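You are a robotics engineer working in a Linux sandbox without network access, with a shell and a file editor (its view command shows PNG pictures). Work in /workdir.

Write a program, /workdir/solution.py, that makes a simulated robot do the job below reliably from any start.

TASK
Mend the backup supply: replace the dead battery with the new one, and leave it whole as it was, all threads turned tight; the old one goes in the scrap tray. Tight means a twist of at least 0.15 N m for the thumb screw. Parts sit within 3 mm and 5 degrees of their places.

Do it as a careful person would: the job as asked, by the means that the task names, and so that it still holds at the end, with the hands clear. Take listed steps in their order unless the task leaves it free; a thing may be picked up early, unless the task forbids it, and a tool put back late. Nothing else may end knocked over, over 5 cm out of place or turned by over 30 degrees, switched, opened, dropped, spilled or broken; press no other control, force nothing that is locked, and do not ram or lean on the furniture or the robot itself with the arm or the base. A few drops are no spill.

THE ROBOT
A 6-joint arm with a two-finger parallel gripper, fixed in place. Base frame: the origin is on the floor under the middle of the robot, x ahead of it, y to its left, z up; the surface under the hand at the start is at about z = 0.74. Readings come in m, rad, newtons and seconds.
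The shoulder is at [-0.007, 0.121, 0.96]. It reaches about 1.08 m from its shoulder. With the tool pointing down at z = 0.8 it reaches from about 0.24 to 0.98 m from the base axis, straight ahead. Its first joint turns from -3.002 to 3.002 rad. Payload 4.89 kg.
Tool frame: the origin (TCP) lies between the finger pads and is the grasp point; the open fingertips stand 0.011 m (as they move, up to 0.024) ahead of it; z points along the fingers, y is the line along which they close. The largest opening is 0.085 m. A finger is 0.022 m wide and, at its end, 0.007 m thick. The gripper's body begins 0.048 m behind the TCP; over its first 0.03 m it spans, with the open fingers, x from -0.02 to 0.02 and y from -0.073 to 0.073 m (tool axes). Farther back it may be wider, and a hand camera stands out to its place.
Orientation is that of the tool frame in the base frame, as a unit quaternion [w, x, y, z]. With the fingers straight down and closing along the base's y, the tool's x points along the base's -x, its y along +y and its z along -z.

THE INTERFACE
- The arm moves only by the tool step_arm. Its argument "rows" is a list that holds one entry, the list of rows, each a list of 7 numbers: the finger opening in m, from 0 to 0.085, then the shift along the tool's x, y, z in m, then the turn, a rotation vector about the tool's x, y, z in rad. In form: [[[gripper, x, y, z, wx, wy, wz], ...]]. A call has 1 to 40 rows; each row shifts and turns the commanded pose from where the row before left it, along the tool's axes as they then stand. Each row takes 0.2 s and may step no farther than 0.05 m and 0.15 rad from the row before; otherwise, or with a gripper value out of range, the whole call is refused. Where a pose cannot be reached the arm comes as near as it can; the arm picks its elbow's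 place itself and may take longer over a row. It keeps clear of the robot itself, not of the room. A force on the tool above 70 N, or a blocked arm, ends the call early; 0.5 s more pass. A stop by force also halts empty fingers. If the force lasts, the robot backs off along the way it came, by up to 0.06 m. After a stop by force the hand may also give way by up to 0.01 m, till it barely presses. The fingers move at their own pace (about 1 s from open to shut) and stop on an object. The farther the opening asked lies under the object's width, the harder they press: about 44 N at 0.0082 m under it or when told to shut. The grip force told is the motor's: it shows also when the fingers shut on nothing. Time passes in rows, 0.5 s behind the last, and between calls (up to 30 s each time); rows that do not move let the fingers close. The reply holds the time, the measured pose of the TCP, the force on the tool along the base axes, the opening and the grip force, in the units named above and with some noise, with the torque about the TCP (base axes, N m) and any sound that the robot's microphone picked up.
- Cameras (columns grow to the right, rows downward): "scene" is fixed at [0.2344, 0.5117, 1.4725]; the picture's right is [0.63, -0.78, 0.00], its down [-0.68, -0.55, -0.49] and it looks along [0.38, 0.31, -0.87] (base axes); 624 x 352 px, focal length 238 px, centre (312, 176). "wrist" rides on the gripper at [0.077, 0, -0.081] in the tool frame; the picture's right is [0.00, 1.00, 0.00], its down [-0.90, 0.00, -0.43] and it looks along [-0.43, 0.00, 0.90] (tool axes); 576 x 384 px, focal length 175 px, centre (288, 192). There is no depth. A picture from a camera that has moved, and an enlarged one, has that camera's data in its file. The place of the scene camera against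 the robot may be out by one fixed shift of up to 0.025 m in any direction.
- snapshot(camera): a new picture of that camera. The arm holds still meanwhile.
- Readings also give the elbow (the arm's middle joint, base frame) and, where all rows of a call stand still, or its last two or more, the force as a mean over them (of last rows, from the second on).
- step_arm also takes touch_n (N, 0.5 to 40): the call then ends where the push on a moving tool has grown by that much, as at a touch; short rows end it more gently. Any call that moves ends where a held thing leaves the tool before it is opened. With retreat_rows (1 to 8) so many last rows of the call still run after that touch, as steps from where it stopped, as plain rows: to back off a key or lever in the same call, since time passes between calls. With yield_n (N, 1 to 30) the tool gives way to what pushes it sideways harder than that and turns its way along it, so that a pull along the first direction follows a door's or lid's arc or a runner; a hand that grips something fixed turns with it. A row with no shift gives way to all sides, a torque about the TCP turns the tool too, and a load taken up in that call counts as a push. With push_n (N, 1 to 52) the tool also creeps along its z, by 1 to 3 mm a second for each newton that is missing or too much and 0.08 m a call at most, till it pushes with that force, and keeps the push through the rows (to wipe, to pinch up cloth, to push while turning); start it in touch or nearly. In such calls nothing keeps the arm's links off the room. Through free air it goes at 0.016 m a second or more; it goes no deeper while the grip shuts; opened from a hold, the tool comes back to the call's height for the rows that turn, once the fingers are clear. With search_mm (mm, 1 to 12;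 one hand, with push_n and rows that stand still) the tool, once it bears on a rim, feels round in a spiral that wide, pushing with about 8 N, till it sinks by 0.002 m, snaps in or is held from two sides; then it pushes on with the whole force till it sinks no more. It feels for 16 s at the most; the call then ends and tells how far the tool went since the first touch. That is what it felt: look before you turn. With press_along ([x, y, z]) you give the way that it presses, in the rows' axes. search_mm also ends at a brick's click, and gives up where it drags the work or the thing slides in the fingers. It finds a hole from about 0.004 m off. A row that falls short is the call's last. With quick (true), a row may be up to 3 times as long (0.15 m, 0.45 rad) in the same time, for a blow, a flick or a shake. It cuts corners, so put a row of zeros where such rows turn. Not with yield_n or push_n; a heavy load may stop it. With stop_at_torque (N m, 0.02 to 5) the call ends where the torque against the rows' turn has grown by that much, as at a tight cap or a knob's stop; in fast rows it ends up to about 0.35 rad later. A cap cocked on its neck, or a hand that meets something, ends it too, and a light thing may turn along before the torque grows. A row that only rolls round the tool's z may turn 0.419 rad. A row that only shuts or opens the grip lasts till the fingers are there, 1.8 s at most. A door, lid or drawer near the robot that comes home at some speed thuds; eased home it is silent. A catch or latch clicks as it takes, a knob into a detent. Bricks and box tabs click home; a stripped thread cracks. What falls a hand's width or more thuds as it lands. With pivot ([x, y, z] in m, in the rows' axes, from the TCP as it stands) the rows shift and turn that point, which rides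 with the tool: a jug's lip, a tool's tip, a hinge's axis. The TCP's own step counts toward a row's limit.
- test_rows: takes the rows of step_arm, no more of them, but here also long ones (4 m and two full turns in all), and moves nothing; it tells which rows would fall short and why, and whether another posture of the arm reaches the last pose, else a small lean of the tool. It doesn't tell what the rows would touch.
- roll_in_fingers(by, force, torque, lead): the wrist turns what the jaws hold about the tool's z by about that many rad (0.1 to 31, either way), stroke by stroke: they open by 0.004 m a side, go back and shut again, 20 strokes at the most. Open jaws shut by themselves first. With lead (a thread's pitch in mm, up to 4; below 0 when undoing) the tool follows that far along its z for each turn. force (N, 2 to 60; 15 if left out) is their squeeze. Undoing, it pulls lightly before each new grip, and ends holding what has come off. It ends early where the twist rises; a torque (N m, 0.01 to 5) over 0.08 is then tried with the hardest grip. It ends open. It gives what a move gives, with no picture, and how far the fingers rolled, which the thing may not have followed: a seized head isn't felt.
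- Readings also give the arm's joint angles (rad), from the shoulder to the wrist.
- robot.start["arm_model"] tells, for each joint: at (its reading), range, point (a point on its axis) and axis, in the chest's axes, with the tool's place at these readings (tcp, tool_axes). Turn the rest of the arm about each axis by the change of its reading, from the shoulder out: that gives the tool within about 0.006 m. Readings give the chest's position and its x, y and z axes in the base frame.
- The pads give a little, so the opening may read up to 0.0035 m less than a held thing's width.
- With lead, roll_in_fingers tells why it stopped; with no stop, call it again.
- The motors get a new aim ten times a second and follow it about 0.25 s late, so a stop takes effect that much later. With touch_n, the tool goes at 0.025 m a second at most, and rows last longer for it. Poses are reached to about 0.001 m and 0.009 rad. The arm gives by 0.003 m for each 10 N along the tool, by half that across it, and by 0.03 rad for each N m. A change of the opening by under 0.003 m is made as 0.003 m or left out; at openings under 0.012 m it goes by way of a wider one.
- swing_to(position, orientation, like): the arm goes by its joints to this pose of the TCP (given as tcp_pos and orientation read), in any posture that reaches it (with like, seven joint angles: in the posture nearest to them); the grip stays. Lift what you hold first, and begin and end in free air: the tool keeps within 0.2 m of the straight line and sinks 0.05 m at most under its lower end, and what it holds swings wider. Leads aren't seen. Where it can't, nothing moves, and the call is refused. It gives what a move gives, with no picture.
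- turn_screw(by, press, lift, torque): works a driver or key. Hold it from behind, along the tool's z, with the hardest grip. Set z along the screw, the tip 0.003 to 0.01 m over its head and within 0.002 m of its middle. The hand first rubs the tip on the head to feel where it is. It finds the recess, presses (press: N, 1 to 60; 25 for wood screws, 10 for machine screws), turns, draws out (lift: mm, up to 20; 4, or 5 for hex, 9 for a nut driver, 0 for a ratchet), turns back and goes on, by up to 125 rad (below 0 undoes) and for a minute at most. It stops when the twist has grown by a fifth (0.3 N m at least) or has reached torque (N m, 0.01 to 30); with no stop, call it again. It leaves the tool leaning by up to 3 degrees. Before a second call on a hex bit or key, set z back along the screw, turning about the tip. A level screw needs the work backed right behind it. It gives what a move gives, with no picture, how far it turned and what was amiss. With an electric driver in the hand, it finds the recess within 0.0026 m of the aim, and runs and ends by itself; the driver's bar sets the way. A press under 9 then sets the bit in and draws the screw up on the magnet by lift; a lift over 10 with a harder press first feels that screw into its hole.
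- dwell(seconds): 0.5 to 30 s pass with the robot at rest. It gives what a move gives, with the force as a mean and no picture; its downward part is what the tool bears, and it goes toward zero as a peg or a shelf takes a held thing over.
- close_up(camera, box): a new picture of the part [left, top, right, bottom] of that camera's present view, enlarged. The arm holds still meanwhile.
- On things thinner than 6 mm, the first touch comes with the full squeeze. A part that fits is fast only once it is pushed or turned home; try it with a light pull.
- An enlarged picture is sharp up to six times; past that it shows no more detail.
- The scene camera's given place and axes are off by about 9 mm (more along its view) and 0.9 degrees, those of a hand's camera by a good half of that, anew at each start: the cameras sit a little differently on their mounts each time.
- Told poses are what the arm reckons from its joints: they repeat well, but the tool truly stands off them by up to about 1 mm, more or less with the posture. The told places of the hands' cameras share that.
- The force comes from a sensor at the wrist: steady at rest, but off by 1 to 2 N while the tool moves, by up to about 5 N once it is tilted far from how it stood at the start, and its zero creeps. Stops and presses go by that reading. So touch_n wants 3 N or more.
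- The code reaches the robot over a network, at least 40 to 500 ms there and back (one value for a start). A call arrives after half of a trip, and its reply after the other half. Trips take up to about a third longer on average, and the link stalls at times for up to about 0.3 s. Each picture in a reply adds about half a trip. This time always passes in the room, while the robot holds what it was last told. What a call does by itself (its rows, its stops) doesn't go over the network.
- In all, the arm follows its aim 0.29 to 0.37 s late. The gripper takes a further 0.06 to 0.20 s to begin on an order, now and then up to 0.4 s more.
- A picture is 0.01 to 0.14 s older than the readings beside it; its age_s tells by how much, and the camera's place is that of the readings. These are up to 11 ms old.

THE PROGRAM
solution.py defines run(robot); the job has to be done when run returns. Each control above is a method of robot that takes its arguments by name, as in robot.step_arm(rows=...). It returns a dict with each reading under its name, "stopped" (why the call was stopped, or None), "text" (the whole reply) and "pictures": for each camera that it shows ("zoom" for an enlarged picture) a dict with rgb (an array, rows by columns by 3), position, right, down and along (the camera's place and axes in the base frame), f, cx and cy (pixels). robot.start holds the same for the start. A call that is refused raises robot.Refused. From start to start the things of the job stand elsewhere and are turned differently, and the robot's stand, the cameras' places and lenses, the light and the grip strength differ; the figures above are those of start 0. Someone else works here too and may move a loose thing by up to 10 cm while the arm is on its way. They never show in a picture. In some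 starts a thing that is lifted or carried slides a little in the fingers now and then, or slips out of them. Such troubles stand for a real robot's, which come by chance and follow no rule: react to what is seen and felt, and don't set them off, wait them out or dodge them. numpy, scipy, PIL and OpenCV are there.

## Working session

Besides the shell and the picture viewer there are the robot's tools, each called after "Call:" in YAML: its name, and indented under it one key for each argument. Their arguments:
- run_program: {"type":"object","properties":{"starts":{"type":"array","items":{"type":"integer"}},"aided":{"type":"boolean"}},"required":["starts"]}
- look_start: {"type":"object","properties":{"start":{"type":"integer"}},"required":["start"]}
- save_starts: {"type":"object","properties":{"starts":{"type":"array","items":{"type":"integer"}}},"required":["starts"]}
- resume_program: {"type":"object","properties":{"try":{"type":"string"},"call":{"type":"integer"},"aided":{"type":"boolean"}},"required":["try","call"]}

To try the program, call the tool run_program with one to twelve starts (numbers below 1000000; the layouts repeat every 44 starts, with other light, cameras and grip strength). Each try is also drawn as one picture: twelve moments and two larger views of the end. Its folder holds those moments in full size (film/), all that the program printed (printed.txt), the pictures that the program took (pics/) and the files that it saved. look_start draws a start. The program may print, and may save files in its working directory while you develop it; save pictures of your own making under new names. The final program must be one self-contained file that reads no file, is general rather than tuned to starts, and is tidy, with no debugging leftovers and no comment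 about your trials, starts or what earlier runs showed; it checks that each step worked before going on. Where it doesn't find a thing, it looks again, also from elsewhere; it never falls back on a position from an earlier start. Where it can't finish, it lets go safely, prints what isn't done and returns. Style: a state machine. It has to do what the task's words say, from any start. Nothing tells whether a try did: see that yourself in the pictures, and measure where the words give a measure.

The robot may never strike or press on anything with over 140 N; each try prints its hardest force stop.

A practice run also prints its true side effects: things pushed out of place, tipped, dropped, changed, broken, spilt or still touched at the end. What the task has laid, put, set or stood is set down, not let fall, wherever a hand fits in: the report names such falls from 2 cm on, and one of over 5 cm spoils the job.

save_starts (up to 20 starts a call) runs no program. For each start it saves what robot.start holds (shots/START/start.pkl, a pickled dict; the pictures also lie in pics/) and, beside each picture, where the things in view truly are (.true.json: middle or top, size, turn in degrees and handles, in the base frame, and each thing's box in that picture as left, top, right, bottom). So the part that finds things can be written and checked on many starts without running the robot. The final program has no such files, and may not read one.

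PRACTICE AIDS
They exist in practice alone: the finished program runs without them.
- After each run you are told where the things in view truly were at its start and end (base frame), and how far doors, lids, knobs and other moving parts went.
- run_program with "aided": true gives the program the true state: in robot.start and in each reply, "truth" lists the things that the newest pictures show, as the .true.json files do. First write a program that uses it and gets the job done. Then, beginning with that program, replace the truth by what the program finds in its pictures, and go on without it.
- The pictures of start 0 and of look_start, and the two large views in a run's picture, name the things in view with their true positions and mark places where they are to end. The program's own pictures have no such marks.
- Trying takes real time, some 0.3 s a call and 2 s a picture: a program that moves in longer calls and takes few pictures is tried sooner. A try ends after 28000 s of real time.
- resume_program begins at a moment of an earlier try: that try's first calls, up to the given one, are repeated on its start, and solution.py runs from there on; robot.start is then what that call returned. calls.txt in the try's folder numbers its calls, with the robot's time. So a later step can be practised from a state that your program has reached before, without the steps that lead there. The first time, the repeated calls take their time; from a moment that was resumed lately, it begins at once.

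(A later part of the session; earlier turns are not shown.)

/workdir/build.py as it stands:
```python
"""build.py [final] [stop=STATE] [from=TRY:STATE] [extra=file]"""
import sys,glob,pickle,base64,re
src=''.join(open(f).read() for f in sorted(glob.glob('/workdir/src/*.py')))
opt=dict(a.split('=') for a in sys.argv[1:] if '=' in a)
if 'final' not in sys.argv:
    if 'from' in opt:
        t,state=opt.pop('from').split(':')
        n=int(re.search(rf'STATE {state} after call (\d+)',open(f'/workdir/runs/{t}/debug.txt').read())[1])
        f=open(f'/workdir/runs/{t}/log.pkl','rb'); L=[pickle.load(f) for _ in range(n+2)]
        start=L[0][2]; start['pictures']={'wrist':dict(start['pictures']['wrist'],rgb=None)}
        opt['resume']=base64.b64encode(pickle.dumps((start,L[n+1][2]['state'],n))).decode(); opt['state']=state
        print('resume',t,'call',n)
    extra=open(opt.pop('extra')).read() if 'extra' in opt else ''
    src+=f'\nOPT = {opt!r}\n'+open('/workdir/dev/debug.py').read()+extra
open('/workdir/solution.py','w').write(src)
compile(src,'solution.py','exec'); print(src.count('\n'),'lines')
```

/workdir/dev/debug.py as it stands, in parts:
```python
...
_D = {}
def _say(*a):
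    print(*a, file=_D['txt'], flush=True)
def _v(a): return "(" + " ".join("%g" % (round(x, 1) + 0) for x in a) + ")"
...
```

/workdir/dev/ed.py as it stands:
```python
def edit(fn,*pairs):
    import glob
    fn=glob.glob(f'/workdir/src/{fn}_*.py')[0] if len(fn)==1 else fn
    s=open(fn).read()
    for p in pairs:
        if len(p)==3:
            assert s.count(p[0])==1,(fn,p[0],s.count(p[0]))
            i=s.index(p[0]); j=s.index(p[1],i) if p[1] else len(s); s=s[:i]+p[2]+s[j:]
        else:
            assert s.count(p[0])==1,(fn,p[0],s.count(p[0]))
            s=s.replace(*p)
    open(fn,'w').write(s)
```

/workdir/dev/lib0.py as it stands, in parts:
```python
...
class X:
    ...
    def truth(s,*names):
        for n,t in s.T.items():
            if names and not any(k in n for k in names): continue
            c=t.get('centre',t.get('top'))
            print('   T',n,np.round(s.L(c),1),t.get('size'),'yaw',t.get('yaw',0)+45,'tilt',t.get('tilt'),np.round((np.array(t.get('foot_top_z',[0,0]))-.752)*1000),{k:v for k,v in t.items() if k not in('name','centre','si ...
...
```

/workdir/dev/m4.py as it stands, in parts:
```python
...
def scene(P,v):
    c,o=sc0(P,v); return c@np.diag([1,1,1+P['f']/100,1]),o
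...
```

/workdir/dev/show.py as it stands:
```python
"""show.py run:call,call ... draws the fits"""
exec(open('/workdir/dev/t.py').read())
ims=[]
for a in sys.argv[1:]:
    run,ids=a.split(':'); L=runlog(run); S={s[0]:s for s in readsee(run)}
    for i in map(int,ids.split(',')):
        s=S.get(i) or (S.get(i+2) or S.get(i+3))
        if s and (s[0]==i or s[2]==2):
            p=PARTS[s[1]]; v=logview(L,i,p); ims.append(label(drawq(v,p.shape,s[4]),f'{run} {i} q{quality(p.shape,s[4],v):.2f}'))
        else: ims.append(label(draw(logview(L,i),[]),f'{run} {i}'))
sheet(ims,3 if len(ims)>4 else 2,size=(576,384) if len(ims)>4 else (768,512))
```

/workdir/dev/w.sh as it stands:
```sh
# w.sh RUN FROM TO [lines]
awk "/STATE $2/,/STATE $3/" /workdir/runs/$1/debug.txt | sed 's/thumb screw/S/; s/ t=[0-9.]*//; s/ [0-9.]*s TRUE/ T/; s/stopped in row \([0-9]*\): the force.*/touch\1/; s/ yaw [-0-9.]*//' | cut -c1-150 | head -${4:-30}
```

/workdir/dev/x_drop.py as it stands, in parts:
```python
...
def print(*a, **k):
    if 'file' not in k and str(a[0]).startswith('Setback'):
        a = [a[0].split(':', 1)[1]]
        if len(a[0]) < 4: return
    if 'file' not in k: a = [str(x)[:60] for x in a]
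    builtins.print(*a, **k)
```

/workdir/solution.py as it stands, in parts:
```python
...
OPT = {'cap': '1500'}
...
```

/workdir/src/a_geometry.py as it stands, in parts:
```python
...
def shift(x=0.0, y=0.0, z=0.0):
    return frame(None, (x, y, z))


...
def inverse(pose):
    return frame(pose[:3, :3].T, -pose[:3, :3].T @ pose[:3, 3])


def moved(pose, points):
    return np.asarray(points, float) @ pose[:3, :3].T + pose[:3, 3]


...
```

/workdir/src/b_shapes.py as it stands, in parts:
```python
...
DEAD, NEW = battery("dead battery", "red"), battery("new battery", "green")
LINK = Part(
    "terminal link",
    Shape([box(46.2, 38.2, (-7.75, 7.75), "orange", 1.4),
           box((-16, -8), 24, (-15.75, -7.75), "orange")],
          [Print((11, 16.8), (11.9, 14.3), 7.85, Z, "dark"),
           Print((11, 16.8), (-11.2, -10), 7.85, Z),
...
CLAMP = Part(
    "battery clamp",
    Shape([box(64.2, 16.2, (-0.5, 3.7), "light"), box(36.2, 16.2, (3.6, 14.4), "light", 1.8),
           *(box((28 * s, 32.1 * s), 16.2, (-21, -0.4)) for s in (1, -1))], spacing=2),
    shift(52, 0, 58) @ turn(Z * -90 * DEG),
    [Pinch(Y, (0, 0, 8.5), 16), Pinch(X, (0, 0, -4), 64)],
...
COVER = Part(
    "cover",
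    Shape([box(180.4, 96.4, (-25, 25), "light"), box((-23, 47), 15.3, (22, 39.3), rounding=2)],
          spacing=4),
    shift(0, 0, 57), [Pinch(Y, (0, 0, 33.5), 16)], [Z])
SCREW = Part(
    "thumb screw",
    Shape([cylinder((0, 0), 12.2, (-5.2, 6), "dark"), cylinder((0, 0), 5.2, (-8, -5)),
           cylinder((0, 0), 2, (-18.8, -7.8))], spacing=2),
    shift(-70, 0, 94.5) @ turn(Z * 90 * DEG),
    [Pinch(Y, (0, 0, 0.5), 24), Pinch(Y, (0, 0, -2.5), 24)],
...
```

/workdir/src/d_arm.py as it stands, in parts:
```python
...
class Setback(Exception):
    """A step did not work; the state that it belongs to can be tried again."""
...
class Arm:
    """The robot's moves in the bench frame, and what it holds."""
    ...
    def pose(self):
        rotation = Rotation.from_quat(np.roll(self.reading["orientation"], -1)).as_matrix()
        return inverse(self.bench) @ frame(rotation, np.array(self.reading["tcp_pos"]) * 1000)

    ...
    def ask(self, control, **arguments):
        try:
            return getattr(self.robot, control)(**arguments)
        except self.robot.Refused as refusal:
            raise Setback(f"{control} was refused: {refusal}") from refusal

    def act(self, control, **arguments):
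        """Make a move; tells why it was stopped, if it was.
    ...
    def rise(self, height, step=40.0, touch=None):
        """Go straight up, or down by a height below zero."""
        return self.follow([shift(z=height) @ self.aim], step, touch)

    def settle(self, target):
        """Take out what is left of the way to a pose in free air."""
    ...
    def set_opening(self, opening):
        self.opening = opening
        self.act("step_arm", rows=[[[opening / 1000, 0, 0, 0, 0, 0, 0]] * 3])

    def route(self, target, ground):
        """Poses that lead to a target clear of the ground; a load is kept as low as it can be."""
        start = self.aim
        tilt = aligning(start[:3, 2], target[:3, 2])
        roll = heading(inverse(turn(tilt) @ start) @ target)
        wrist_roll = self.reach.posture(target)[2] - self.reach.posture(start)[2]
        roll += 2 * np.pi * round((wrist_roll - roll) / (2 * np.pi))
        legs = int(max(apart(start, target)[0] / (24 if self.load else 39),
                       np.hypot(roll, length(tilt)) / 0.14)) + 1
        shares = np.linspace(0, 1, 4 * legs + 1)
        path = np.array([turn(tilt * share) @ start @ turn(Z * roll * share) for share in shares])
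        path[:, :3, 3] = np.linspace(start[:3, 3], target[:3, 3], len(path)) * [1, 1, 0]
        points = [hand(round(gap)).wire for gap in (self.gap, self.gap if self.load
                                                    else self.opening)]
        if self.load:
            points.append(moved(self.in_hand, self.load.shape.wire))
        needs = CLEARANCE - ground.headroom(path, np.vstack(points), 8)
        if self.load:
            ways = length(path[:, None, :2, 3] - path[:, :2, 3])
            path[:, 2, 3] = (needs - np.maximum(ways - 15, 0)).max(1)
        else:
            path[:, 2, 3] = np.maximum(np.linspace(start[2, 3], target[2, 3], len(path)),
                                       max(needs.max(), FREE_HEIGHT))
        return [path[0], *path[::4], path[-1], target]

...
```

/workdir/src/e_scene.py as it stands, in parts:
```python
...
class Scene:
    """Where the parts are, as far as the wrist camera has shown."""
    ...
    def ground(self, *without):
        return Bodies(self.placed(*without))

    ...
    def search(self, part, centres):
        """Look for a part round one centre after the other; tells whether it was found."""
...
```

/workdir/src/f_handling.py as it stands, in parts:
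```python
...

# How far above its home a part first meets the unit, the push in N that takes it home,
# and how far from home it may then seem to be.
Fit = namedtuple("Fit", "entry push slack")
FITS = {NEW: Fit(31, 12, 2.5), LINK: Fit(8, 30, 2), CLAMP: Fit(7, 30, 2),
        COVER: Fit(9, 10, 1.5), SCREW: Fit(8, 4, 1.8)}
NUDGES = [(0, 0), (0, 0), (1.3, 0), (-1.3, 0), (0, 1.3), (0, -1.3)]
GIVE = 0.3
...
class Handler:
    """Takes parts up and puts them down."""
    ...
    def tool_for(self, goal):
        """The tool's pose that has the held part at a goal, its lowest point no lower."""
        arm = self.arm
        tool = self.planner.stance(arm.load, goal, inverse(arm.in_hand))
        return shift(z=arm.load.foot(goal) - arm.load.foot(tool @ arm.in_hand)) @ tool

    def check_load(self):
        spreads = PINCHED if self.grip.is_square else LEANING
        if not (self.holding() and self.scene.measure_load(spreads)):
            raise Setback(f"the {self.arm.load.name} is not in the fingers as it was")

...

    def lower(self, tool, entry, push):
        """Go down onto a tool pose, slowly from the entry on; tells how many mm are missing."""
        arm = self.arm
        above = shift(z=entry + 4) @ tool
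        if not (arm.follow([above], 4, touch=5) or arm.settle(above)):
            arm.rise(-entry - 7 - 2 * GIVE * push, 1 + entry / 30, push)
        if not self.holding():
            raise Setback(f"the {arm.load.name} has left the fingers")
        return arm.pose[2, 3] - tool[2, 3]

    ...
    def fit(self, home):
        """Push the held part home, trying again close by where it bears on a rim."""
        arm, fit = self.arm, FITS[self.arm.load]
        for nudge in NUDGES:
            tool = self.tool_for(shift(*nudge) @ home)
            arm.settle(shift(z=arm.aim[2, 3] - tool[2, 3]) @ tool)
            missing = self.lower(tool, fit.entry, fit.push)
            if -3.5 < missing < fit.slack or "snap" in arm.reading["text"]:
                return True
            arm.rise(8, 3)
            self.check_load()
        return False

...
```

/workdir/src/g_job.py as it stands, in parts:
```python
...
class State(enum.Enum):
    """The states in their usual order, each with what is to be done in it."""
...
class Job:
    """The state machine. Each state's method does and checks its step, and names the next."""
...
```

```bash
cd /workdir && sh dev/w.sh 033_start144 FIT_SCREW INSPECT 70; cat dev/t.py
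```

```text
STATE FIT_SCREW after call 212
PLAN S grip (-9 0 16.1) y-0.0 u(50 0 -86.6) open 42 goal (-69.8 0.2 94.5) y150.0 u(0 0) 0.5s
  213 step12 (-60.2 -136.7 59.3) y-90.0 u(-41 -0.2 -91.2) F(0.6 0.4 -0.3) gap=42.3/0.0
SEE 214 S x1 q=0.98 (-59.9 -115.8 13.4) y-92.2 u(-81.2 0 58.4) d(0.2 0.1 0) a(0 0 -2.2) T (-60.5 -110.2 8.7) tilt 54
  215 step2 (-60.3 -136.8 59.3) y-92.0 u(-40.9 -0.1 -91.2) F(1.1 0.6 -0.6) gap=42.3/0.0
  216 step12T5 (-59.9 -123.4 29.7) y-92.0 u(-40.9 -0.1 -91.2) F(0.9 -0.1 -0.2) gap=42.3/0.1
  217 step3 (-59.9 -123.4 29.9) y-92.0 u(-40.9 -0.1 -91.2) F(0.7 0.6 0.4) gap=24.0/28.8
  218 step9T6 (-59.8 -123.5 43.6) y-92.0 u(-40.9 -0.1 -91.2) F(0.8 -0.1 -0.7) gap=24.0/28.8
SEE 219 S x1 q=0.98 (-58.8 -115.5 27.1) y-92.1 u(-81.1 -0.1 58.6) d(0.6 0.4 0) a(-0.1 0.1 0.1) T (-59.1 -110.2 21.7) tilt 53
  220 step23 (-61.3 -3.8 132.7) y150.1 u(50.3 0.2 -86.4) F(0.1 -0.8 -0.5) gap=24.0/29.0
SEE 221 S x1 q=0.87 (-68.7 1 116.9) y150.0 u(1.3 -1) d(0.4 0.9 0.4) a(0.6 0.3 0) T (-69 1.5 109.7) tilt 2
  222 step2 (-62.4 -4.5 131.6) y149.9 u(49.3 -0.3 -87) F(-0.2 -0.5 -0.3) gap=24.0/29.2
  223 step4T5 (-62.4 -4.4 123.2) y149.9 u(49.4 -0.4 -86.9) F(-0.2 -0.8 -0.2) gap=24.0/28.5
  224 step15T4 (-62.7 -4.7 112) y149.9 u(49.4 -0.4 -86.9) F(-0.4 -0.6 -0.6) gap=23.6/28.0 touch12
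  225 step3 (-62.5 -4.8 112.6) y149.9 u(49.4 -0.4 -86.9) F(-0.3 -0.6 -0.3) gap=41.7/0.1
  226 step4 (-48.9 -12.4 140.4) y149.7 u(49.1 -0.9 -87.1) F(-0.4 -0.9 -0.7) gap=41.7/0.1
SEE 227 S x1 q=1.00 (-69.7 -0.4 94.2) y149.5 u(0.4 -0.5) d(0.3 -0.2 -1.9) a(0.1 0 -0.5) T (-70.4 0.1 86.7) tilt 0
  228 step21 (-0.1 29.7 209.3) y-90.2 u(-0.1 0.2) F(0.1 -1 0.1) gap=85.2/0.0
SEE 229 cover x1 q=0.93 (0.2 0.3 56.9) y0.0 u(0 0) d(0 0.1 -0.1) a(0 0 0) T (0.3 0.1 64.7) tilt 0
STATE TIGHTEN_SCREW after call 229
  230 step8 (-69.8 -0.1 144.9) y-90.2 u(-0.1 0.2) F(1.1 -0.3 0.6) gap=41.7/0.0
  231 step12T5 (-69.8 0.3 113.4) y-89.7 u(-0.1 0.2) F(0.3 -0.3 0.4) gap=41.7/0.0
  232 roll (-71.1 0.6 113) y109.4 u(0.4 1.7) F(-0.1 -0.5 0.2) gap=35.5/0.1 fingers rolled: 18.5 strokes: 7
  233 step21 (-70 0.1 112.5) y-89.8 u(-0.2 0.4) F(-0.2 -0.8 -0.1) gap=41.7/0.1
  234 roll (-70.7 0.1 112) y110.2 u(-0.5 1.8) F(0.7 -0.7 -0.2) gap=35.5/0.0 fingers rolled: 18.5 strokes: 7
  235 step21 (-70.3 -0.3 111.8) y-90.0 u(0.1 0.7) F(0.9 -0.6 0.5) gap=42.8/0.0
  236 step2 (-70.3 -0.3 111.7) y-90.0 u(0.1 0.7) F(0.8 -0.8 0.5) gap=42.8/0.1
  237 step2 (-70.3 -0.2 111.8) y-90.0 u(0.1 -0.2) F(0.2 -0.8 0.3) gap=42.8/0.2
  238 roll (-70.6 -0.1 112) y-161.9 u(0.4 -0.1) F(0 0.1 0.6) gap=35.5/0.0 fingers rolled: 1.798 strokes: 3 stopped: the twist at the wrist rose to the
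  239 step3 (-70.6 -0.1 112) y-161.9 u(0.4 -0.1) F(-0.1 0.2 0.4) gap=41.7/0.1
  240 step4 (-70.8 -0.3 144.1) y-161.9 u(0.2 0) F(-0.1 -0.5 0.1) gap=41.7/0.1
  241 step14 (0 29.6 208.5) y-90.0 u(0.1 0.3) F(-0.1 -0.5 -0.1) gap=85.2/0.2
SEE 242 cover x1 q=0.94 (0.2 0.2 56.9) y-0.0 u(0 0) d(0 -0.1 -0.1) a(0 0 0) T (0.3 0.1 64.7) tilt 0
STATE INSPECT after call 242
import glob,json,pickle,time,sys
from PIL import Image
for _f in sorted(glob.glob('/workdir/src/*.py')): exec(compile(open(_f).read(),_f,'exec'))
np.set_printoptions(precision=2,suppress=True,linewidth=200)
def readlog(fn):
    f=open(fn,'rb');out=[]
    while 1:
        try: n,k,r=pickle.load(f)
        except Exception: return out
        for p in r.get('pictures',{}).values(): p['rgb']=cv2.imdecode(p['rgb'],1)
        out.append((n,k,r))
def toolpose(r):
    q=list(r['orientation']);return frame(Rotation.from_quat(q[1:]+q[:1]).as_matrix(),np.array(r['tcp_pos'])*1000)
def draw(view,items):
    im=np.clip(view.rgb,0,255).astype(np.uint8).copy()
    for (sh,T),col in zip(items,((0,255,0),(255,0,255),(0,200,255),(255,255,0))):
        for u in outline(sh,T,view,view.matrix)[2]: cv2.circle(im,tuple(int(a) for a in np.round(u*16)),16,col,-1,cv2.LINE_AA,4)
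    return im
def sheet(ims,n=3,fn='/workdir/pics/m.png',size=(576,384)):
    ims=[cv2.resize(np.asarray(d,np.uint8),size,interpolation=cv2.INTER_AREA) for d in ims]
    while len(ims)%n: ims.append(ims[0]*0)
    Image.fromarray(np.vstack([np.hstack(ims[i:i+n]) for i in range(0,len(ims),n)])).save(fn)
def desc(T): return f"{np.round(T[:3,3],1)} yaw {heading(T)/DEG:.1f} up {np.round(T[2,:3],3)}"
PARTS={p.name:p for p in (DEAD,NEW,LINK,CLAMP,COVER,SCREW,TRAY,BASE)}
def logview(L,i,*without):
    n,k,r=L[i]; st=r['state']; last=next(x[2] for x in L[i::-1] if 'tcp_pos' in x[2])
    v=View(list(r['pictures'].values())[0]); v.place(st['bench'],st['lens']); v.tool=inverse(st['bench'])@toolpose(last)
    st['poses'].setdefault(BASE.name,np.eye(4))
    v.placed=FIXTURES+[it for nm,T in st['poses'].items() if PARTS[nm] not in without for it in PARTS[nm].shape.at(T)]
    v.screens=Bodies(v.placed+hand(round(min(85,last['finger_gap']*1000)),False).at(v.tool)); return v
def readsee(run):
    f=open(f'/workdir/runs/{run}/see.pkl','rb');out=[]
    while 1:
        try: out.append(pickle.load(f))
        except Exception: return out
def runlog(run):
    import re
    L=readlog(f'/workdir/runs/{run}/log.pkl'); m=re.match(r'  (\d+) dwel',open(f'/workdir/runs/{run}/debug.txt').read())
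    return L[:1]*(int(m[1])-1 if m else 0)+L
def label(im,t):
    im=np.ascontiguousarray(im); cv2.putText(im,t,(5,22),0,0.7,(0,0,0),4); cv2.putText(im,t,(5,22),0,0.7,(255,255,0),1); return im
def readlog(fn,upto=10**9):
    f=open(fn,'rb');out=[]
    class Lazy(dict):
        def __getitem__(s,k):
            v=dict.__getitem__(s,k); return cv2.imdecode(v,1) if k=='rgb' else v
    while len(out)<upto:
        try: n,k,r=pickle.load(f)
        except Exception: break
        r['pictures']={c:Lazy(p) for c,p in r.get('pictures',{}).items()}
        out.append((n,k,r))
    return out
def ortho(v,z,T=np.eye(4),x=(-100,100),y=(-56,56),s=8):
    X_,Y_=np.meshgrid(np.arange(x[0]*s,x[1]*s)/s,np.arange(y[1]*s,y[0]*s,-1)/s)
    px=projected(v.matrix@T,np.stack([X_,Y_,X_*0+z],-1)).astype(np.float32)
    im=(255*(np.clip(cv2.remap(v.rgb,px,None,cv2.INTER_CUBIC),0,255)/255)**.6).astype(np.uint8)
    for a in range(x[0]//10*10,x[1],10):
        cv2.putText(im,str(a),((a-x[0])*s-10,12),0,.4,(255,255,0))
        for b in range(y[0]//10*10,y[1],10):
            cv2.drawMarker(im,((a-x[0])*s,(y[1]-b)*s),(255,255,0),0,5)
            cv2.putText(im,str(b),(0,(y[1]-b)*s),0,.4,(255,255,0))
    return im
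def drawq(view,shape,pose,s=2):
    im=cv2.resize(np.clip(view.rgb,0,255).astype(np.uint8),None,fx=s,fy=s,interpolation=cv2.INTER_CUBIC)
    points,tangents,pixels,normals=outline(shape,pose,view,view.matrix)
    if not len(points): return im
    slack=max(1.2,0.45*view.millimetre(pose[:3,3])); o,st=view.edges_near(pixels,normals,2*slack)
    hits=ramp(st,0,0.45)*ramp(np.abs(o),1.6*slack,0.6*slack)
    P=lambda u:tuple(int(a) for a in np.round(((u+.5)*s-.5)*16))
    for u,h in zip(pixels,hits): cv2.circle(im,P(u),28,(int(255*(1-h)),int(255*h),0),-1,cv2.LINE_AA,4)
    spots,cols=shape.spots_from(moved(inverse(pose),view.eye)); sh=view.shows(moved(pose,spots))
    for u,c in zip(projected(view.matrix@pose,spots[sh]),cols[sh]):
        h=view.colours[c,int(round(u[1])),int(round(u[0]))]; cv2.circle(im,P(u),16*7,(int(255*(1-h)),int(255*h),255),2,cv2.LINE_AA,4)
    return im
def cases(runs,name,pick=lambda s:True,upto=10**9):
    out=[]
    for run in runs:
        L=runlog(run)
        for s in readsee(run):
            if s[1]==name and s[2]==1 and s[0]<upto and pick(s):
                v=logview(L,s[0],PARTS[name]); st=L[s[0]][2]['state']
                if st['load'] and st['load']!=name: v.screens=Bodies(v.placed+hand(43,False).at(v.tool)+PARTS[st['load']].shape.at(v.tool@st['in_hand']))
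                v.held=st['load']==name; out.append((s,v))
    return out
```

```bash
cd /workdir && cat > dev/x_ins.py <<'EOF'
def _truth_screw(self):
    self.check_load()
    t = next((t for n, t in _D['log'].truth.items() if 'thumb screw' in n and 'centre' in t), None)
    return _v(moved(inverse(self.arm.bench), np.array(t['centre'])*1000)) + f" tilt {t.get('tilt')}"
def _fit(self, home):
    arm = self.arm
    mode = OPT.get('mode', 'push')
    for nudge in [(0,0),(0.7,0),(-0.7,0),(0,0.7),(0,-0.7),(2,0),(0,2),(-1.5,-1.5)]:
        tool = self.tool_for(shift(*nudge) @ home)
        arm.settle(shift(z=arm.aim[2, 3] - tool[2, 3]) @ tool)
        m0 = self.lower(tool, 8, 4)
        txt = ''
        if mode == 'push':
            arm.rise(-8, 1, 12)
        else:
            arm.act('step_arm', rows=[[[arm.opening/1000,0,0,0,0,0,0]]*3], push_n=float(OPT.get('n', 8)), search_mm=float(OPT.get('mm', 3)), press_along=(-arm.pose[2,:3]).tolist())
            txt = [l for l in arm.reading['text'].split('\n') if l.split(':')[0] not in ('t', 'tcp_pos', 'orientation', 'force', 'moment', 'finger_gap', 'gripper_force', 'joint angles', 'elbow', 'chest position', 'chest axes', "joints allow a turn about the tool's z of", 'mean force')]
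        m1 = arm.pose[2,3] - tool[2,3]; d = _v((arm.pose - tool)[:2,3]); F = _v(arm.reading['force'])
        arm.rise(12 - m1, 3)
        print(nudge, f"{m0:.1f} {m1:.1f}", d, F, _truth_screw(self), txt)
    raise _Cap
Handler.fit = _fit
EOF
python build.py from=033_start145:FIT_SCREW extra=dev/x_ins.py mode=search
```

```text
resume 033_start145 call 206
1816 lines
```

Call:
resume_program:
  try: "033_start145"
  call: 206
  aided: true

```text
start 145: the program ran to its end; ended at 819 s after 61 calls; force stops 0; side effects: ups screw is still touched; picture: runs/034_start145/film.png
truly, at the start (base frame, m): new battery middle [0.841, 0.51, 0.781], turned -138.0 degrees; supply cover middle [0.566, 0.601, 0.816], turned -45.0 degrees; thumb screw middle [0.516, 0.651, 0.835], turned -45.0 degrees; ups scrap top [0.449, 0.831, 0.756], turned -45.0 degrees
truly, at the end (base frame, m): supply cover middle [0.566, 0.601, 0.817], turned -45.0 degrees; thumb screw middle [0.516, 0.651, 0.851], turned 157.0 degrees; dead battery middle [0.433, 0.814, 0.785], turned -45.0 degrees; ups scrap top [0.449, 0.831, 0.756], turned -45.0 degrees; backup supply unit middle [0.566, 0.601, 0.791], turned -45.0 degrees; grey job board middle [0.573, 0.608, 0.746], turned -45.0 degrees; scrap tray middle [0.449, 0.831, 0.767], turned -45.0 degrees; backup supply leaflet middle [0.75, 0.83, 0.873], turned -44.0 degrees
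(0, 0) 4.4 0.8 (0.1 -0.9) (0.1 -1.8 -0.4) (-69.9 0.3 97.9) tilt 0 ['the tool went since the first touch: [-0.0009, -0.0003, -0.0032]', 'stopped in row 3: it sank and bears again, or is held from two sides; the commanded pose is now the measured one']
(0.7, 0) 1.9 -0.3 (0.2 -0.7) (-0.9 -2.9 0.7) (-69.2 -0.4 98.9) tilt 0 ['the tool went since the first touch: [-0.0003, -0.0003, -0.0022]', 'stopped in row 3: it sank and bears again, or is held from two sides; the commanded pose is now the measured one']
(-0.7, 0) 3.3 -0.1 (1.1 -1.2) (0.4 -2.7 0.1) (-69.9 0.3 98.9) tilt 0 ['the tool went since the first touch: [-0.0001, -0.0015, -0.0033]', 'stopped in row 3: it sank and bears again, or is held from two sides; the commanded pose is now the measured one']
(0, 0.7) 5.9 -0.4 (0.7 -1.6) (0.6 -2.3 0.7) (-69.9 0.3 99.9) tilt 0 ['the tool went since the first touch: [-0.0015, -0.0016, -0.0063]', 'stopped in row 3: it sank and bears again, or is held from two sides; the commanded pose is now the measured one']
(0, -0.7) -0.6 -0.7 (0.4 -0.4) (2.6 -0.5 -0.5) (-69.2 -0.4 99.9) tilt 0 ['the tool went since the first touch: [0.0001, 0.0, -0.0001]', 'stopped in row 3: it sank and bears again, or is held from two sides; the commanded pose is now the measured one']
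(2, 0) 5.7 -0.5 (-1.7 -1) (0.7 -2.6 -0.2) (-69.9 0.3 98.9) tilt 0 ['the tool went since the first touch: [-0.0023, 0.0009, -0.0063]', 'stopped in row 3: it sank and bears again, or is held from two sides; the commanded pose is now the measured one']
(0, 2) 6.4 0.1 (0 -2.8) (1 -3.1 0.4) (-69.9 0.3 98.9) tilt 0 ['the tool went since the first touch: [-0.0024, -0.0017, -0.0062]', 'stopped in row 3: it sank and bears again, or is held from two sides; the commanded pose is now the measured one']
(-1.5, -1.5) 6.2 -0.3 (1.9 0) (0.6 -2.4 0.6) (-69.9 0.3 98.9) tilt 0 ['the tool went since the first touch: [0.0009, -0.0012, -0.0065]', 'stopped in row 3: it sank and bears again, or is held from two sides; the commanded pose is now the measured one']
TIME CAP
```

```bash
cd /workdir && cat > /tmp/e.py <<'EOF'
exec(open('dev/ed.py').read())
edit('d',('''    def route(self, target, ground):''','''    def feel_for_hole(self, width):
        """Press down lightly and move in a spiral until the load sinks."""
        self.act("step_arm", rows=[[[self.opening / 1000, 0, 0, 0, 0, 0, 0]] * 3],
                 push_n=8, search_mm=width, press_along=(-self.pose[2, :3]).tolist())

    def route(self, target, ground):'''))
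edit('f',('# How far above its home','NUDGES =','''# How far above its home a part first meets the unit, the push in N that takes it home,
# how far from home it may then seem to be, and how widely it may feel for its way in.
Fit = namedtuple("Fit", "entry push slack spiral", defaults=[0])
FITS = {NEW: Fit(31, 12, 2.5), LINK: Fit(8, 30, 2), CLAMP: Fit(7, 30, 2),
        COVER: Fit(9, 10, 1.5), SCREW: Fit(8, 4, 1.8, spiral=3)}
'''),
('''            missing = self.lower(tool, fit.entry, fit.push)
            if -3.5''','''            missing = self.lower(tool, fit.entry, fit.push, fit.spiral)
            if -3.5'''),
('''    def lower(self, tool, entry, push):''','''    def lower(self, tool, entry, push, spiral=0):'''),
('''1 + entry / 30, push)
''','''1 + entry / 30, push)
            if spiral:
                arm.feel_for_hole(spiral)
'''))
EOF
python /tmp/e.py; ls runs | grep 032; cat runs/032_start13[6-9]/printed.txt runs/032_start14*/printed.txt; python - <<'EOF'
exec(open('/workdir/dev/t.py').read())
import json,glob
f=sorted(glob.glob('/workdir/shots/*/pics/*scene*.true.json'))
print(len(f))
for fn in f[:3]:
    d=json.load(open(fn)); d=d if isinstance(d,list) else list(d.values())[0]
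    for t in d: print(t)
    print()
EOF
```

```text
032_start136
032_start137
032_start138
032_start139
032_start140
032_start141
032_start142
032_start143
out(-132 0 116) screw ('(-161 -1 69)', 44) cover ('(-84 -1 67)', 14) TIME CAP
out(-175 1 117) screw ('(-251 -33 12)', 90) cover ('(-103 -192 20)', 180) TIME CAP
out(-88 -1 112) screw ('(-246 2 13)', 180) cover ('(-21 1 75)', 9) TIME CAP
out(-110 -1 112) screw ('(-222 3 13)', 180) cover ('(-55 -5 72)', 13) TIME CAP
out(-220 -2 83) screw ('(-283 -165 1)', 180) cover ('(-213 -183 21)', 158) TIME CAP
out(-133 0 116) screw ('(-216 -5 11)', 180) cover ('(-93 -2 64)', 23) TIME CAP
out(-89 -1 112) screw ('(-150 1 12)', 180) cover ('(-28 0 74)', 9) TIME CAP
out(-198 0 106) screw ('(-304 -29 12)', 180) cover ('(-166 -178 19)', 180) TIME CAP
20Traceback (most recent call last):
  File "<stdin>", line 7, in <module>
TypeError: 'float' object is not iterable
```

```bash
cd /workdir && cat > dev/x_drop.py <<'EOF'
_act = Arm.act
def _act2(self, control, **k):
    d = _D.get('drop')
    if d is not None and control == 'step_arm' and self.load and 'touch_n' not in k:
        rows = k['rows'][0]
        if d < len(rows):
            _D['drop'] = None; o = self.opening
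            rows = rows[:d] + [[min(85, o + 30) / 1000, *r[1:]] for r in (rows + [[0] * 7] * 3)[d:d + 3]]
            self.reading = self.ask(control, rows=[rows]); self.aim = self.pose
            at = _v((self.pose @ self.in_hand)[:3, 3].round())
            _say('INJECT', self.load.name, at); print('INJECT', self.load.name, at)
            self.set_opening(min(85, o + 30)); self.set_opening(o)
            raise Setback('')
        _D['drop'] = d - len(rows)
    return _act(self, control, **k)
Arm.act = _act2
_co = Handler.carry_over
def _carry(self, goal):
    arm = self.arm
    if 'rng' not in _D:
        _D['rng'] = np.random.default_rng(int(abs(self.scene.lens[0]) * 1e6) + int(OPT.get('seed', 0)))
        pool = [s.name for s in State if re.search(OPT.get('pool', 'REMOVE|SCRAP|FIT'), s.name)]
        _D['which'] = set(_D['rng'].choice(pool, min(len(pool), int(OPT.get('n', 2))), replace=False))
    rng, st = _D['rng'], _D['job'].state.name
    if st in _D['which']:
        _D['which'].remove(st)
        n = len(arm.route(shift(z=20) @ self.tool_for(goal), self.scene.ground()))
        _D['drop'] = int(rng.integers(0, n - 2))
    try: return _co(self, goal)
    finally: _D['drop'] = None
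Handler.carry_over = _carry
import builtins
def print(*a, **k):
    if 'file' not in k and str(a[0]).startswith('Setback'):
        a = [a[0].split(':', 1)[1]]
        if len(a[0]) < 4: return
    if 'file' not in k: a = [str(x)[:60] for x in a]
    builtins.print(*a, **k)
if 'short' in OPT:
    _rs = Job.remove_screw
    def _rs2(self):
        n = _rs(self)
        return State.FIT_SCREW if n is State.REMOVE_COVER and OPT['short'] == 'screw' else n
    Job.remove_screw = _rs2
    _rc = Job.remove_cover
    Job.remove_cover = lambda self: _rc(self) and State.FIT_COVER
    Job.is_scrapped = lambda self: True
    _cf = Scene.confirm
    Scene.confirm = lambda self, part: None if part is DEAD else _cf(self, part)
EOF
python build.py extra=dev/x_drop.py short=screw pool='REMOVE_SCREW|FIT_SCREW' cap=1500
```

```text
1850 lines
```

Call:
run_program:
  starts: [177,178,179,180,181,182,183,184]
  aided: true

```text
start 177: the program ran to its end; ended at 1532 s after 359 calls; force stops 0; side effects: none; picture: runs/035_start177/film.png
truly, at the start (base frame, m): new battery middle [0.697, 0.556, 0.781], turned -137.0 degrees; supply cover middle [0.495, 0.672, 0.816], turned -45.0 degrees; thumb screw middle [0.445, 0.721, 0.835], turned -45.0 degrees; ups scrap top [0.378, 0.902, 0.756], turned -45.0 degrees; backup supply unit middle [0.495, 0.672, 0.791], turned -45.0 degrees
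truly, at the end (base frame, m): new battery middle [0.697, 0.556, 0.781], turned -137.0 degrees; supply cover middle [0.494, 0.672, 0.817], turned -45.0 degrees; thumb screw middle [0.445, 0.721, 0.837], turned 18.0 degrees; ups scrap top [0.378, 0.902, 0.756], turned -45.0 degrees; backup supply unit middle [0.495, 0.672, 0.791], turned -45.0 degrees; grey job board middle [0.502, 0.679, 0.746], turned -45.0 degrees; scrap tray middle [0.378, 0.902, 0.767], turned -45.0 degrees; backup supply leaflet middle [0.695, 0.882, 0.873], turned -46.0 degrees
INJECT thumb screw (-67 -28 116)
INJECT thumb screw (-63 -89 107)
 the thumb screw is not to be found.
 the thumb screw is not to be found.
 the thumb screw is not to be found.
TIME CAP

start 178: the program ran to its end; ended at 1136 s after 264 calls; force stops 0; side effects: none; picture: runs/035_start178/film.png
truly, at the start (base frame, m): new battery middle [0.73, 0.451, 0.781], turned -16.0 degrees; supply cover middle [0.495, 0.53, 0.816], turned -45.0 degrees; thumb screw middle [0.445, 0.58, 0.835], turned -45.0 degrees; ups scrap top [0.378, 0.76, 0.756], turned -45.0 degrees; backup supply unit middle [0.495, 0.53, 0.791], turned -45.0 degrees; grey job board middle [0.502, 0.537, 0.746], turned -45.0 degrees
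truly, at the end (base frame, m): new battery middle [0.73, 0.451, 0.781], turned -16.0 degrees; supply cover middle [0.495, 0.53, 0.817], turned -45.0 degrees; thumb screw middle [0.445, 0.58, 0.835], turned 107.0 degrees; ups scrap top [0.378, 0.76, 0.756], turned -45.0 degrees; backup supply unit middle [0.495, 0.53, 0.791], turned -45.0 degrees; grey job board middle [0.502, 0.537, 0.746], turned -45.0 degrees; scrap tray middle [0.378, 0.76, 0.767], turned -45.0 degrees; backup supply leaflet middle [0.746, 0.69, 0.873], turned -45.0 degrees
INJECT thumb screw (-67 -34 115)
INJECT thumb screw (-60 -108 86)
 the thumb screw is not to be found.
The supply is mended.

start 179: the program ran to its end; ended at 671 s after 167 calls; force stops 0; side effects: none; picture: runs/035_start179/film.png
truly, at the start (base frame, m): new battery middle [0.848, 0.344, 0.781], turned -126.0 degrees; supply cover middle [0.566, 0.53, 0.816], turned -45.0 degrees; thumb screw middle [0.516, 0.58, 0.835], turned -45.0 degrees; ups scrap top [0.449, 0.76, 0.756], turned -45.0 degrees
truly, at the end (base frame, m): new battery middle [0.848, 0.344, 0.781], turned -126.0 degrees; supply cover middle [0.565, 0.53, 0.817], turned -45.0 degrees; thumb screw middle [0.516, 0.58, 0.835], turned 14.0 degrees; ups scrap top [0.449, 0.76, 0.756], turned -45.0 degrees; backup supply unit middle [0.565, 0.53, 0.791], turned -45.0 degrees; grey job board middle [0.573, 0.537, 0.746], turned -45.0 degrees; scrap tray middle [0.449, 0.76, 0.767], turned -45.0 degrees; backup supply leaflet middle [0.765, 0.744, 0.873], turned -46.0 degrees
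INJECT thumb screw (-66 -46 116)
INJECT thumb screw (-63 -109 87)
The supply is mended.

start 180: the program ran to its end; ended at 700 s after 168 calls; force stops 0; side effects: none; picture: runs/035_start180/film.png
truly, at the start (base frame, m): new battery middle [0.791, 0.405, 0.781], turned -155.0 degrees; supply cover middle [0.601, 0.566, 0.816], turned -45.0 degrees; thumb screw middle [0.551, 0.615, 0.835], turned -45.0 degrees; ups scrap top [0.484, 0.796, 0.756], turned -45.0 degrees
truly, at the end (base frame, m): new battery middle [0.791, 0.406, 0.781], turned -155.0 degrees; supply cover middle [0.601, 0.567, 0.817], turned -45.0 degrees; thumb screw middle [0.551, 0.616, 0.835], turned -130.0 degrees; ups scrap top [0.484, 0.796, 0.756], turned -45.0 degrees; backup supply unit middle [0.601, 0.566, 0.791], turned -45.0 degrees; grey job board middle [0.608, 0.573, 0.746], turned -45.0 degrees; scrap tray middle [0.484, 0.796, 0.767], turned -45.0 degrees; backup supply leaflet middle [0.826, 0.749, 0.873], turned -45.0 degrees
INJECT thumb screw (-70 -12 116)
INJECT thumb screw (-65 -58 114)
The supply is mended.

start 181: the program ran to its end; ended at 1518 s after 292 calls; force stops 0; side effects: none; picture: runs/035_start181/film.png
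truly, at the start (base frame, m): new battery middle [0.777, 0.409, 0.781], turned 70.0 degrees; supply cover middle [0.601, 0.566, 0.816], turned -45.0 degrees
truly, at the end (base frame, m): new battery middle [0.777, 0.409, 0.781], turned 70.0 degrees; supply cover middle [0.601, 0.566, 0.817], turned -45.0 degrees; thumb screw middle [0.49, 0.539, 0.764], turned -38.0 degrees; backup supply unit middle [0.601, 0.566, 0.791], turned -45.0 degrees; grey job board middle [0.608, 0.573, 0.746], turned -45.0 degrees; scrap tray middle [0.484, 0.796, 0.767], turned -45.0 degrees; backup supply leaflet middle [0.788, 0.783, 0.873], turned -46.0 degrees
INJECT thumb screw (-60 -116 76)
 the thumb screw is not to be found.
 the thumb screw is not to be found.
 the thumb screw is not to be found.
 the thumb screw is not to be found.
TIME CAP

start 182: the program ran to its end; ended at 601 s after 167 calls; force stops 0; side effects: none; picture: runs/035_start182/film.png
truly, at the start (base frame, m): new battery middle [0.647, 0.429, 0.781], turned -174.0 degrees; supply cover middle [0.46, 0.566, 0.816], turned -45.0 degrees; thumb screw middle [0.41, 0.615, 0.835], turned -45.0 degrees; ups scrap top [0.343, 0.795, 0.756], turned -45.0 degrees; backup supply unit middle [0.46, 0.566, 0.791], turned -45.0 degrees; grey job board middle [0.467, 0.573, 0.746], turned -45.0 degrees; blue staff t-shirt middle [0.808, 0.22, 0.784], its own corners (two of the hem, then the upper outer ends) [[0.747, 0.148, 0.743], [0.802, 0.241, 0.742], [0.842, 0.072, 0.752], [0.717, 0.214, 0.741]], the middle of its top edge [0.908, 0.275, 0.745], 12% lying open
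truly, at the end (base frame, m): new battery middle [0.647, 0.429, 0.781], turned -174.0 degrees; supply cover middle [0.46, 0.566, 0.817], turned -45.0 degrees; thumb screw middle [0.374, 0.556, 0.764], turned 33.0 degrees; ups scrap top [0.343, 0.795, 0.756], turned -45.0 degrees; backup supply unit middle [0.46, 0.566, 0.791], turned -45.0 degrees; grey job board middle [0.467, 0.573, 0.746], turned -45.0 degrees; scrap tray middle [0.343, 0.795, 0.767], turned -45.0 degrees; backup supply leaflet middle [0.708, 0.731, 0.873], turned -46.0 degrees
INJECT thumb screw (-62 -94 99)
 the hand did not get where it should: stopped in row 21: th
INJECT thumb screw (5 -47 115)
 the fingers cannot get at the thumb screw.
 the fingers cannot get at the thumb screw.
 the fingers cannot get at the thumb screw.
 the fingers cannot get at the thumb screw.
 the fingers cannot get at the thumb screw.
Not done: set the thumb screw on its thread; tighten the thu

start 183: the program ran to its end; ended at 1366 s after 278 calls; force stops 0; side effects: none; picture: runs/035_start183/film.png
truly, at the start (base frame, m): new battery middle [0.796, 0.379, 0.781], turned -91.0 degrees; supply cover middle [0.601, 0.566, 0.816], turned -45.0 degrees; thumb screw middle [0.552, 0.615, 0.835], turned -45.0 degrees; ups scrap top [0.484, 0.795, 0.756], turned -45.0 degrees
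truly, at the end (base frame, m): new battery middle [0.796, 0.379, 0.781], turned -91.0 degrees; supply cover middle [0.6, 0.566, 0.817], turned -45.0 degrees; thumb screw middle [0.551, 0.615, 0.835], turned 111.0 degrees; ups scrap top [0.484, 0.796, 0.756], turned -45.0 degrees; backup supply unit middle [0.601, 0.566, 0.791], turned -45.0 degrees; grey job board middle [0.608, 0.573, 0.746], turned -45.0 degrees; scrap tray middle [0.484, 0.796, 0.767], turned -45.0 degrees; backup supply leaflet middle [0.777, 0.804, 0.873], turned -44.0 degrees
INJECT thumb screw (-66 -58 115)
INJECT thumb screw (-62 -116 80)
 the hand did not get where it should: stopped in row 24: th
The supply is mended.

start 184: the program ran to its end; ended at 697 s after 180 calls; force stops 0; side effects: none; picture: runs/035_start184/film.png
truly, at the start (base frame, m): new battery middle [0.886, 0.438, 0.781], turned -19.0 degrees; supply cover middle [0.636, 0.53, 0.816], turned -45.0 degrees; thumb screw middle [0.587, 0.58, 0.835], turned -45.0 degrees; ups scrap top [0.52, 0.76, 0.756], turned -45.0 degrees; backup supply unit middle [0.636, 0.53, 0.791], turned -45.0 degrees; grey job board middle [0.643, 0.537, 0.746], turned -45.0 degrees
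truly, at the end (base frame, m): new battery middle [0.886, 0.438, 0.781], turned -19.0 degrees; supply cover middle [0.636, 0.53, 0.817], turned -45.0 degrees; thumb screw middle [0.586, 0.58, 0.835], turned -125.0 degrees; ups scrap top [0.52, 0.76, 0.756], turned -45.0 degrees; backup supply unit middle [0.636, 0.53, 0.791], turned -45.0 degrees; grey job board middle [0.643, 0.537, 0.746], turned -45.0 degrees; scrap tray middle [0.52, 0.76, 0.767], turned -45.0 degrees; backup supply leaflet middle [0.838, 0.732, 0.873], turned -45.0 degrees
INJECT thumb screw (-62 -83 112)
INJECT thumb screw (-63 -111 85)
The supply is mended.
```

```bash
cd /workdir && f(){ awk "/INJECT/{n++} n>=$2" runs/$1/debug.txt | grep -v '^  ' | sed 's/thumb screw/S/; s/ [0-9.]*s TRUE/ T/; s/ yaw [-0-9.]*//; s/ d(.*) a([^)]*)//' | cut -c1-130 | head -$3; }; f 035_start181 1 22; echo; f 035_start182 2 16; echo; grep -B3 -A3 'stopped in row 21' runs/035_start182/debug.txt | cut -c1-260 | head -12;  grep -B2 -A2 'stopped in row 24' runs/035_start183/debug.txt | cut -c1-260 | head -8
```

```text
INJECT S (-60 -116 76)
SETBACK 
SEE 53 cover x1 q=0.94 (-0.2 -0.3 57.1) y0.1 u(0 0) T (-0.2 -0.9 63.9) tilt 0
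STATE REMOVE_SCREW after call 53
SEE 57 S x2 q=0.16 (-52.2 -115.5 82.5) y65.2 u(90.3 16.8 39.5) T (-59.6 -98.4 10.9) tilt 90
SEE 57 S x2 q=0.00 (-70.2 -0.3 94.5) y90.1 u(0 0) T (-59.6 -98.4 10.9) tilt 90
SEE 61 S x2 q=0.35 (-59.2 -105.5 11) y-130.9 u(-21.3 -27.6) T (-59.6 -98.4 10.9) tilt 90
SEE 61 S x2 q=0.40 (-59.1 -105.4 10.8) y34.2 u(18.6 33.6) T (-59.6 -98.4 10.9) tilt 90
SEE 61 S x2 q=0.27 (-59 -105.8 11.7) y-138.8 u(-25.1 30.8 -91.8) T (-59.6 -98.4 10.9) tilt 90
SEE 61 S x2 q=0.26 (-57.7 -103.7 8.9) y42.8 u(40.6 -26.8 -87.4) T (-59.6 -98.4 10.9) tilt 90
SEE 65 S x2 q=0.16 (-62.5 -108.8 84.8) y78.5 u(87.7 3.9 47.9) T (-59.6 -98.4 10.9) tilt 90
SEE 65 S x2 q=0.02 (-73.2 0.1 94.7) y90.3 u(-1.4 -0.9) T (-59.6 -98.4 10.9) tilt 90
SEE 69 S x2 q=0.44 (-57.6 -103.1 8.1) y-6.5 u(3.9 47.7 87.8) T (-59.6 -98.4 10.9) tilt 90
SEE 69 S x2 q=0.45 (-57.7 -103.1 7.8) y171.0 u(-0.8 -46.8 88.4) T (-59.6 -98.4 10.9) tilt 90
SEE 69 S x2 q=0.28 (-58.8 -106.2 11.7) y-7.6 u(4.1 -24.2 -96.9) T (-59.6 -98.4 10.9) tilt 90
SEE 69 S x2 q=0.26 (-59 -105.6 11.5) y179.1 u(3.5 38.2 -92.4) T (-59.6 -98.4 10.9) tilt 90
SEE 73 S x2 q=0.01 (-57.1 -114.6 75.1) y90.9 u(81.4 0.6 58.1) T (-59.6 -98.4 10.9) tilt 90
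SEE 73 S x2 q=0.07 (-84.7 -6.6 100.3) y92.0 u(10 -34.4) T (-59.6 -98.4 10.9) tilt 90
SEE 77 S x2 q=0.00 (-60.1 -115.5 76.1) y89.6 u(81 0.4 58.7) T (-59.6 -98.4 10.9) tilt 90
SEE 77 S x2 q=0.05 (-77.7 0.8 79.1) y84.4 u(3.8 -20.4) T (-59.6 -98.4 10.9) tilt 90
SEE 81 S x2 q=0.00 (-60.1 -115.5 76.1) y89.6 u(81 0.4 58.7) T (-59.6 -98.4 10.9) tilt 90
SEE 81 S x2 q=0.00 (-69.1 0.9 95) y90.0 u(-0.1 0.1) T (-59.6 -98.4 10.9) tilt 90

INJECT S (5 -47 115)
SETBACK 
SEE 98 cover x1 q=0.93 (0 0.2 57) y0.0 u(0 0) T (0.2 1.4 64.9) tilt 0
STATE FIT_SCREW after call 98
SEE 102 S x2 q=0.08 (9.4 -51.4 117.4) y133.1 u(-32.8 27.5) T (-53.5 -66.5 11.9) tilt 90
SEE 102 S x2 q=0.07 (-78.6 -4.8 76.6) y85.7 u(-12.7 -9.3) T (-53.5 -66.5 11.9) tilt 90
SEE 106 S x2 q=0.70 (-60.2 -65.8 13.8) y-100.3 u(99.4 10.6 0.2) T (-53.5 -66.5 11.9) tilt 90
SEE 106 S x2 q=0.67 (-60.2 -65.8 13.7) y-106.6 u(-100 0.8 0.1) T (-53.5 -66.5 11.9) tilt 90
SEE 106 S x2 q=0.58 (-61 -65.7 13.7) y-102.3 u(97.3 -22.9 0.2) T (-53.5 -66.5 11.9) tilt 90
SEE 106 S x2 q=0.58 (-61 -65.6 13.6) y80.2 u(-99.8 6.4 -0.2) T (-53.5 -66.5 11.9) tilt 90
SEE 110 S x2 q=0.70 (-60.2 -65.7 13.7) y78.5 u(-71.9 -69.5 -0.3) T (-53.5 -66.5 11.9) tilt 90
SEE 110 S x2 q=0.68 (-60.2 -65.7 13.6) y-101.4 u(72.1 69.3 -0.2) T (-53.5 -66.5 11.9) tilt 90
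SEE 110 S x2 q=0.54 (-61 -65.6 13.6) y78.6 u(-70 71.4 0.1) T (-53.5 -66.5 11.9) tilt 90
SEE 110 S x2 q=0.58 (-60.9 -65.6 13.6) y-101.6 u(74.5 -66.7 0.4) T (-53.5 -66.5 11.9) tilt 90
SEE 114 S x2 q=0.08 (-2.1 -65.2 112.7) y131.3 u(-38.8 38.8 83.6) T (-53.5 -66.5 11.9) tilt 90
SEE 114 S x2 q=0.21 (-102 1.6 87.6) y99.9 u(20.7 -10.1) T (-53.5 -66.5 11.9) tilt 90

  65 step3 t=324.7 (-34.8 -141.9 22.5) y158.5 u(86.6 0.5 -50) F(0 -1 0.6) gap=24.0/40.8
  66 step9T6 t=327.3 (-34.6 -141.7 36.5) y158.3 u(86.5 0.4 -50.2) F(-0.5 -0.6 -0.1) gap=24.0/40.4
SEE 67 thumb screw x1 q=0.82 (-50.9 -135.7 19.3) y-22.3 u(-0.9 0.1) d(-1 -0.3 -1.6) a(0 0.7 -0.2) 0.7s TRUE (-50.7 -134.4 26.9) yaw -62.0 tilt 180
  68 step26 t=333.1 (195.5 -126.2 45.6) y-71.0 u(-50.7 25.2 -82.4) F(-0.6 -0.5 0.5) gap=9.1/0.1 stopped in row 21: the held thing left the tool; the commanded pose is now the measured one
SETBACK the hand did not get where it should: stopped in row 21: the held thing left the tool; the commanded pose is now the measured one
  69 dwel t=334.8 (195.6 -126.2 45.6) y-71.0 u(-50.7 25.2 -82.4) F(-0.9 -0.2 0.6) gap=9.1/0.1
  70 step3 t=336.6 (195.6 -126.2 45.6) y-71.0 u(-50.7 25.2 -82.4) F(-1 -0.6 0.6) gap=42.0/0.0
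  71 step4 t=338.2 (209.7 -138.4 72.2) y-71.0 u(-50.7 25.2 -82.4) F(-0.6 0.1 -0.3) gap=42.0/0.1
  161 step8T6 t=738.9 (-44 -120.1 44) y131.4 u(34.3 0 -93.9) F(1.4 -0.6 -2.5) gap=23.7/32.2
SEE 162 thumb screw x1 q=0.69 (-48.1 -116.1 24.7) y141.0 u(100 0 0.2) d(0 -0.8 -1.9) a(-0.1 -0.1 -0.1) 0.9s TRUE (-52.3 -110.2 25.5) yaw 221.0 tilt 90
  163 step34 t=746.1 (142.8 -105.4 47.6) y-59.0 u(-19.4 19 -96.2) F(-0.6 -0.4 -0.5) gap=10.4/0.1 stopped in row 24: the held thing left the tool; the commanded pose is now the measured one
SETBACK the hand did not get where it should: stopped in row 24: the held thing left the tool; the commanded pose is now the measured one
  164 dwel t=748.0 (142.7 -105.3 47.7) y-59.2 u(-19.5 18.9 -96.2) F(-0.5 -0.2 -0.8) gap=10.4/0.0
  165 step3 t=750.2 (142.7 -105.3 47.7) y-59.2 u(-19.5 18.9 -96.2) F(-0.6 -0.3 -0.6) gap=42.1/0.1
```

```bash
cd /workdir && python dev/show.py 035_start181:59,61 035_start182:104,106,67 035_start183:162
```

```text
(no output)
```

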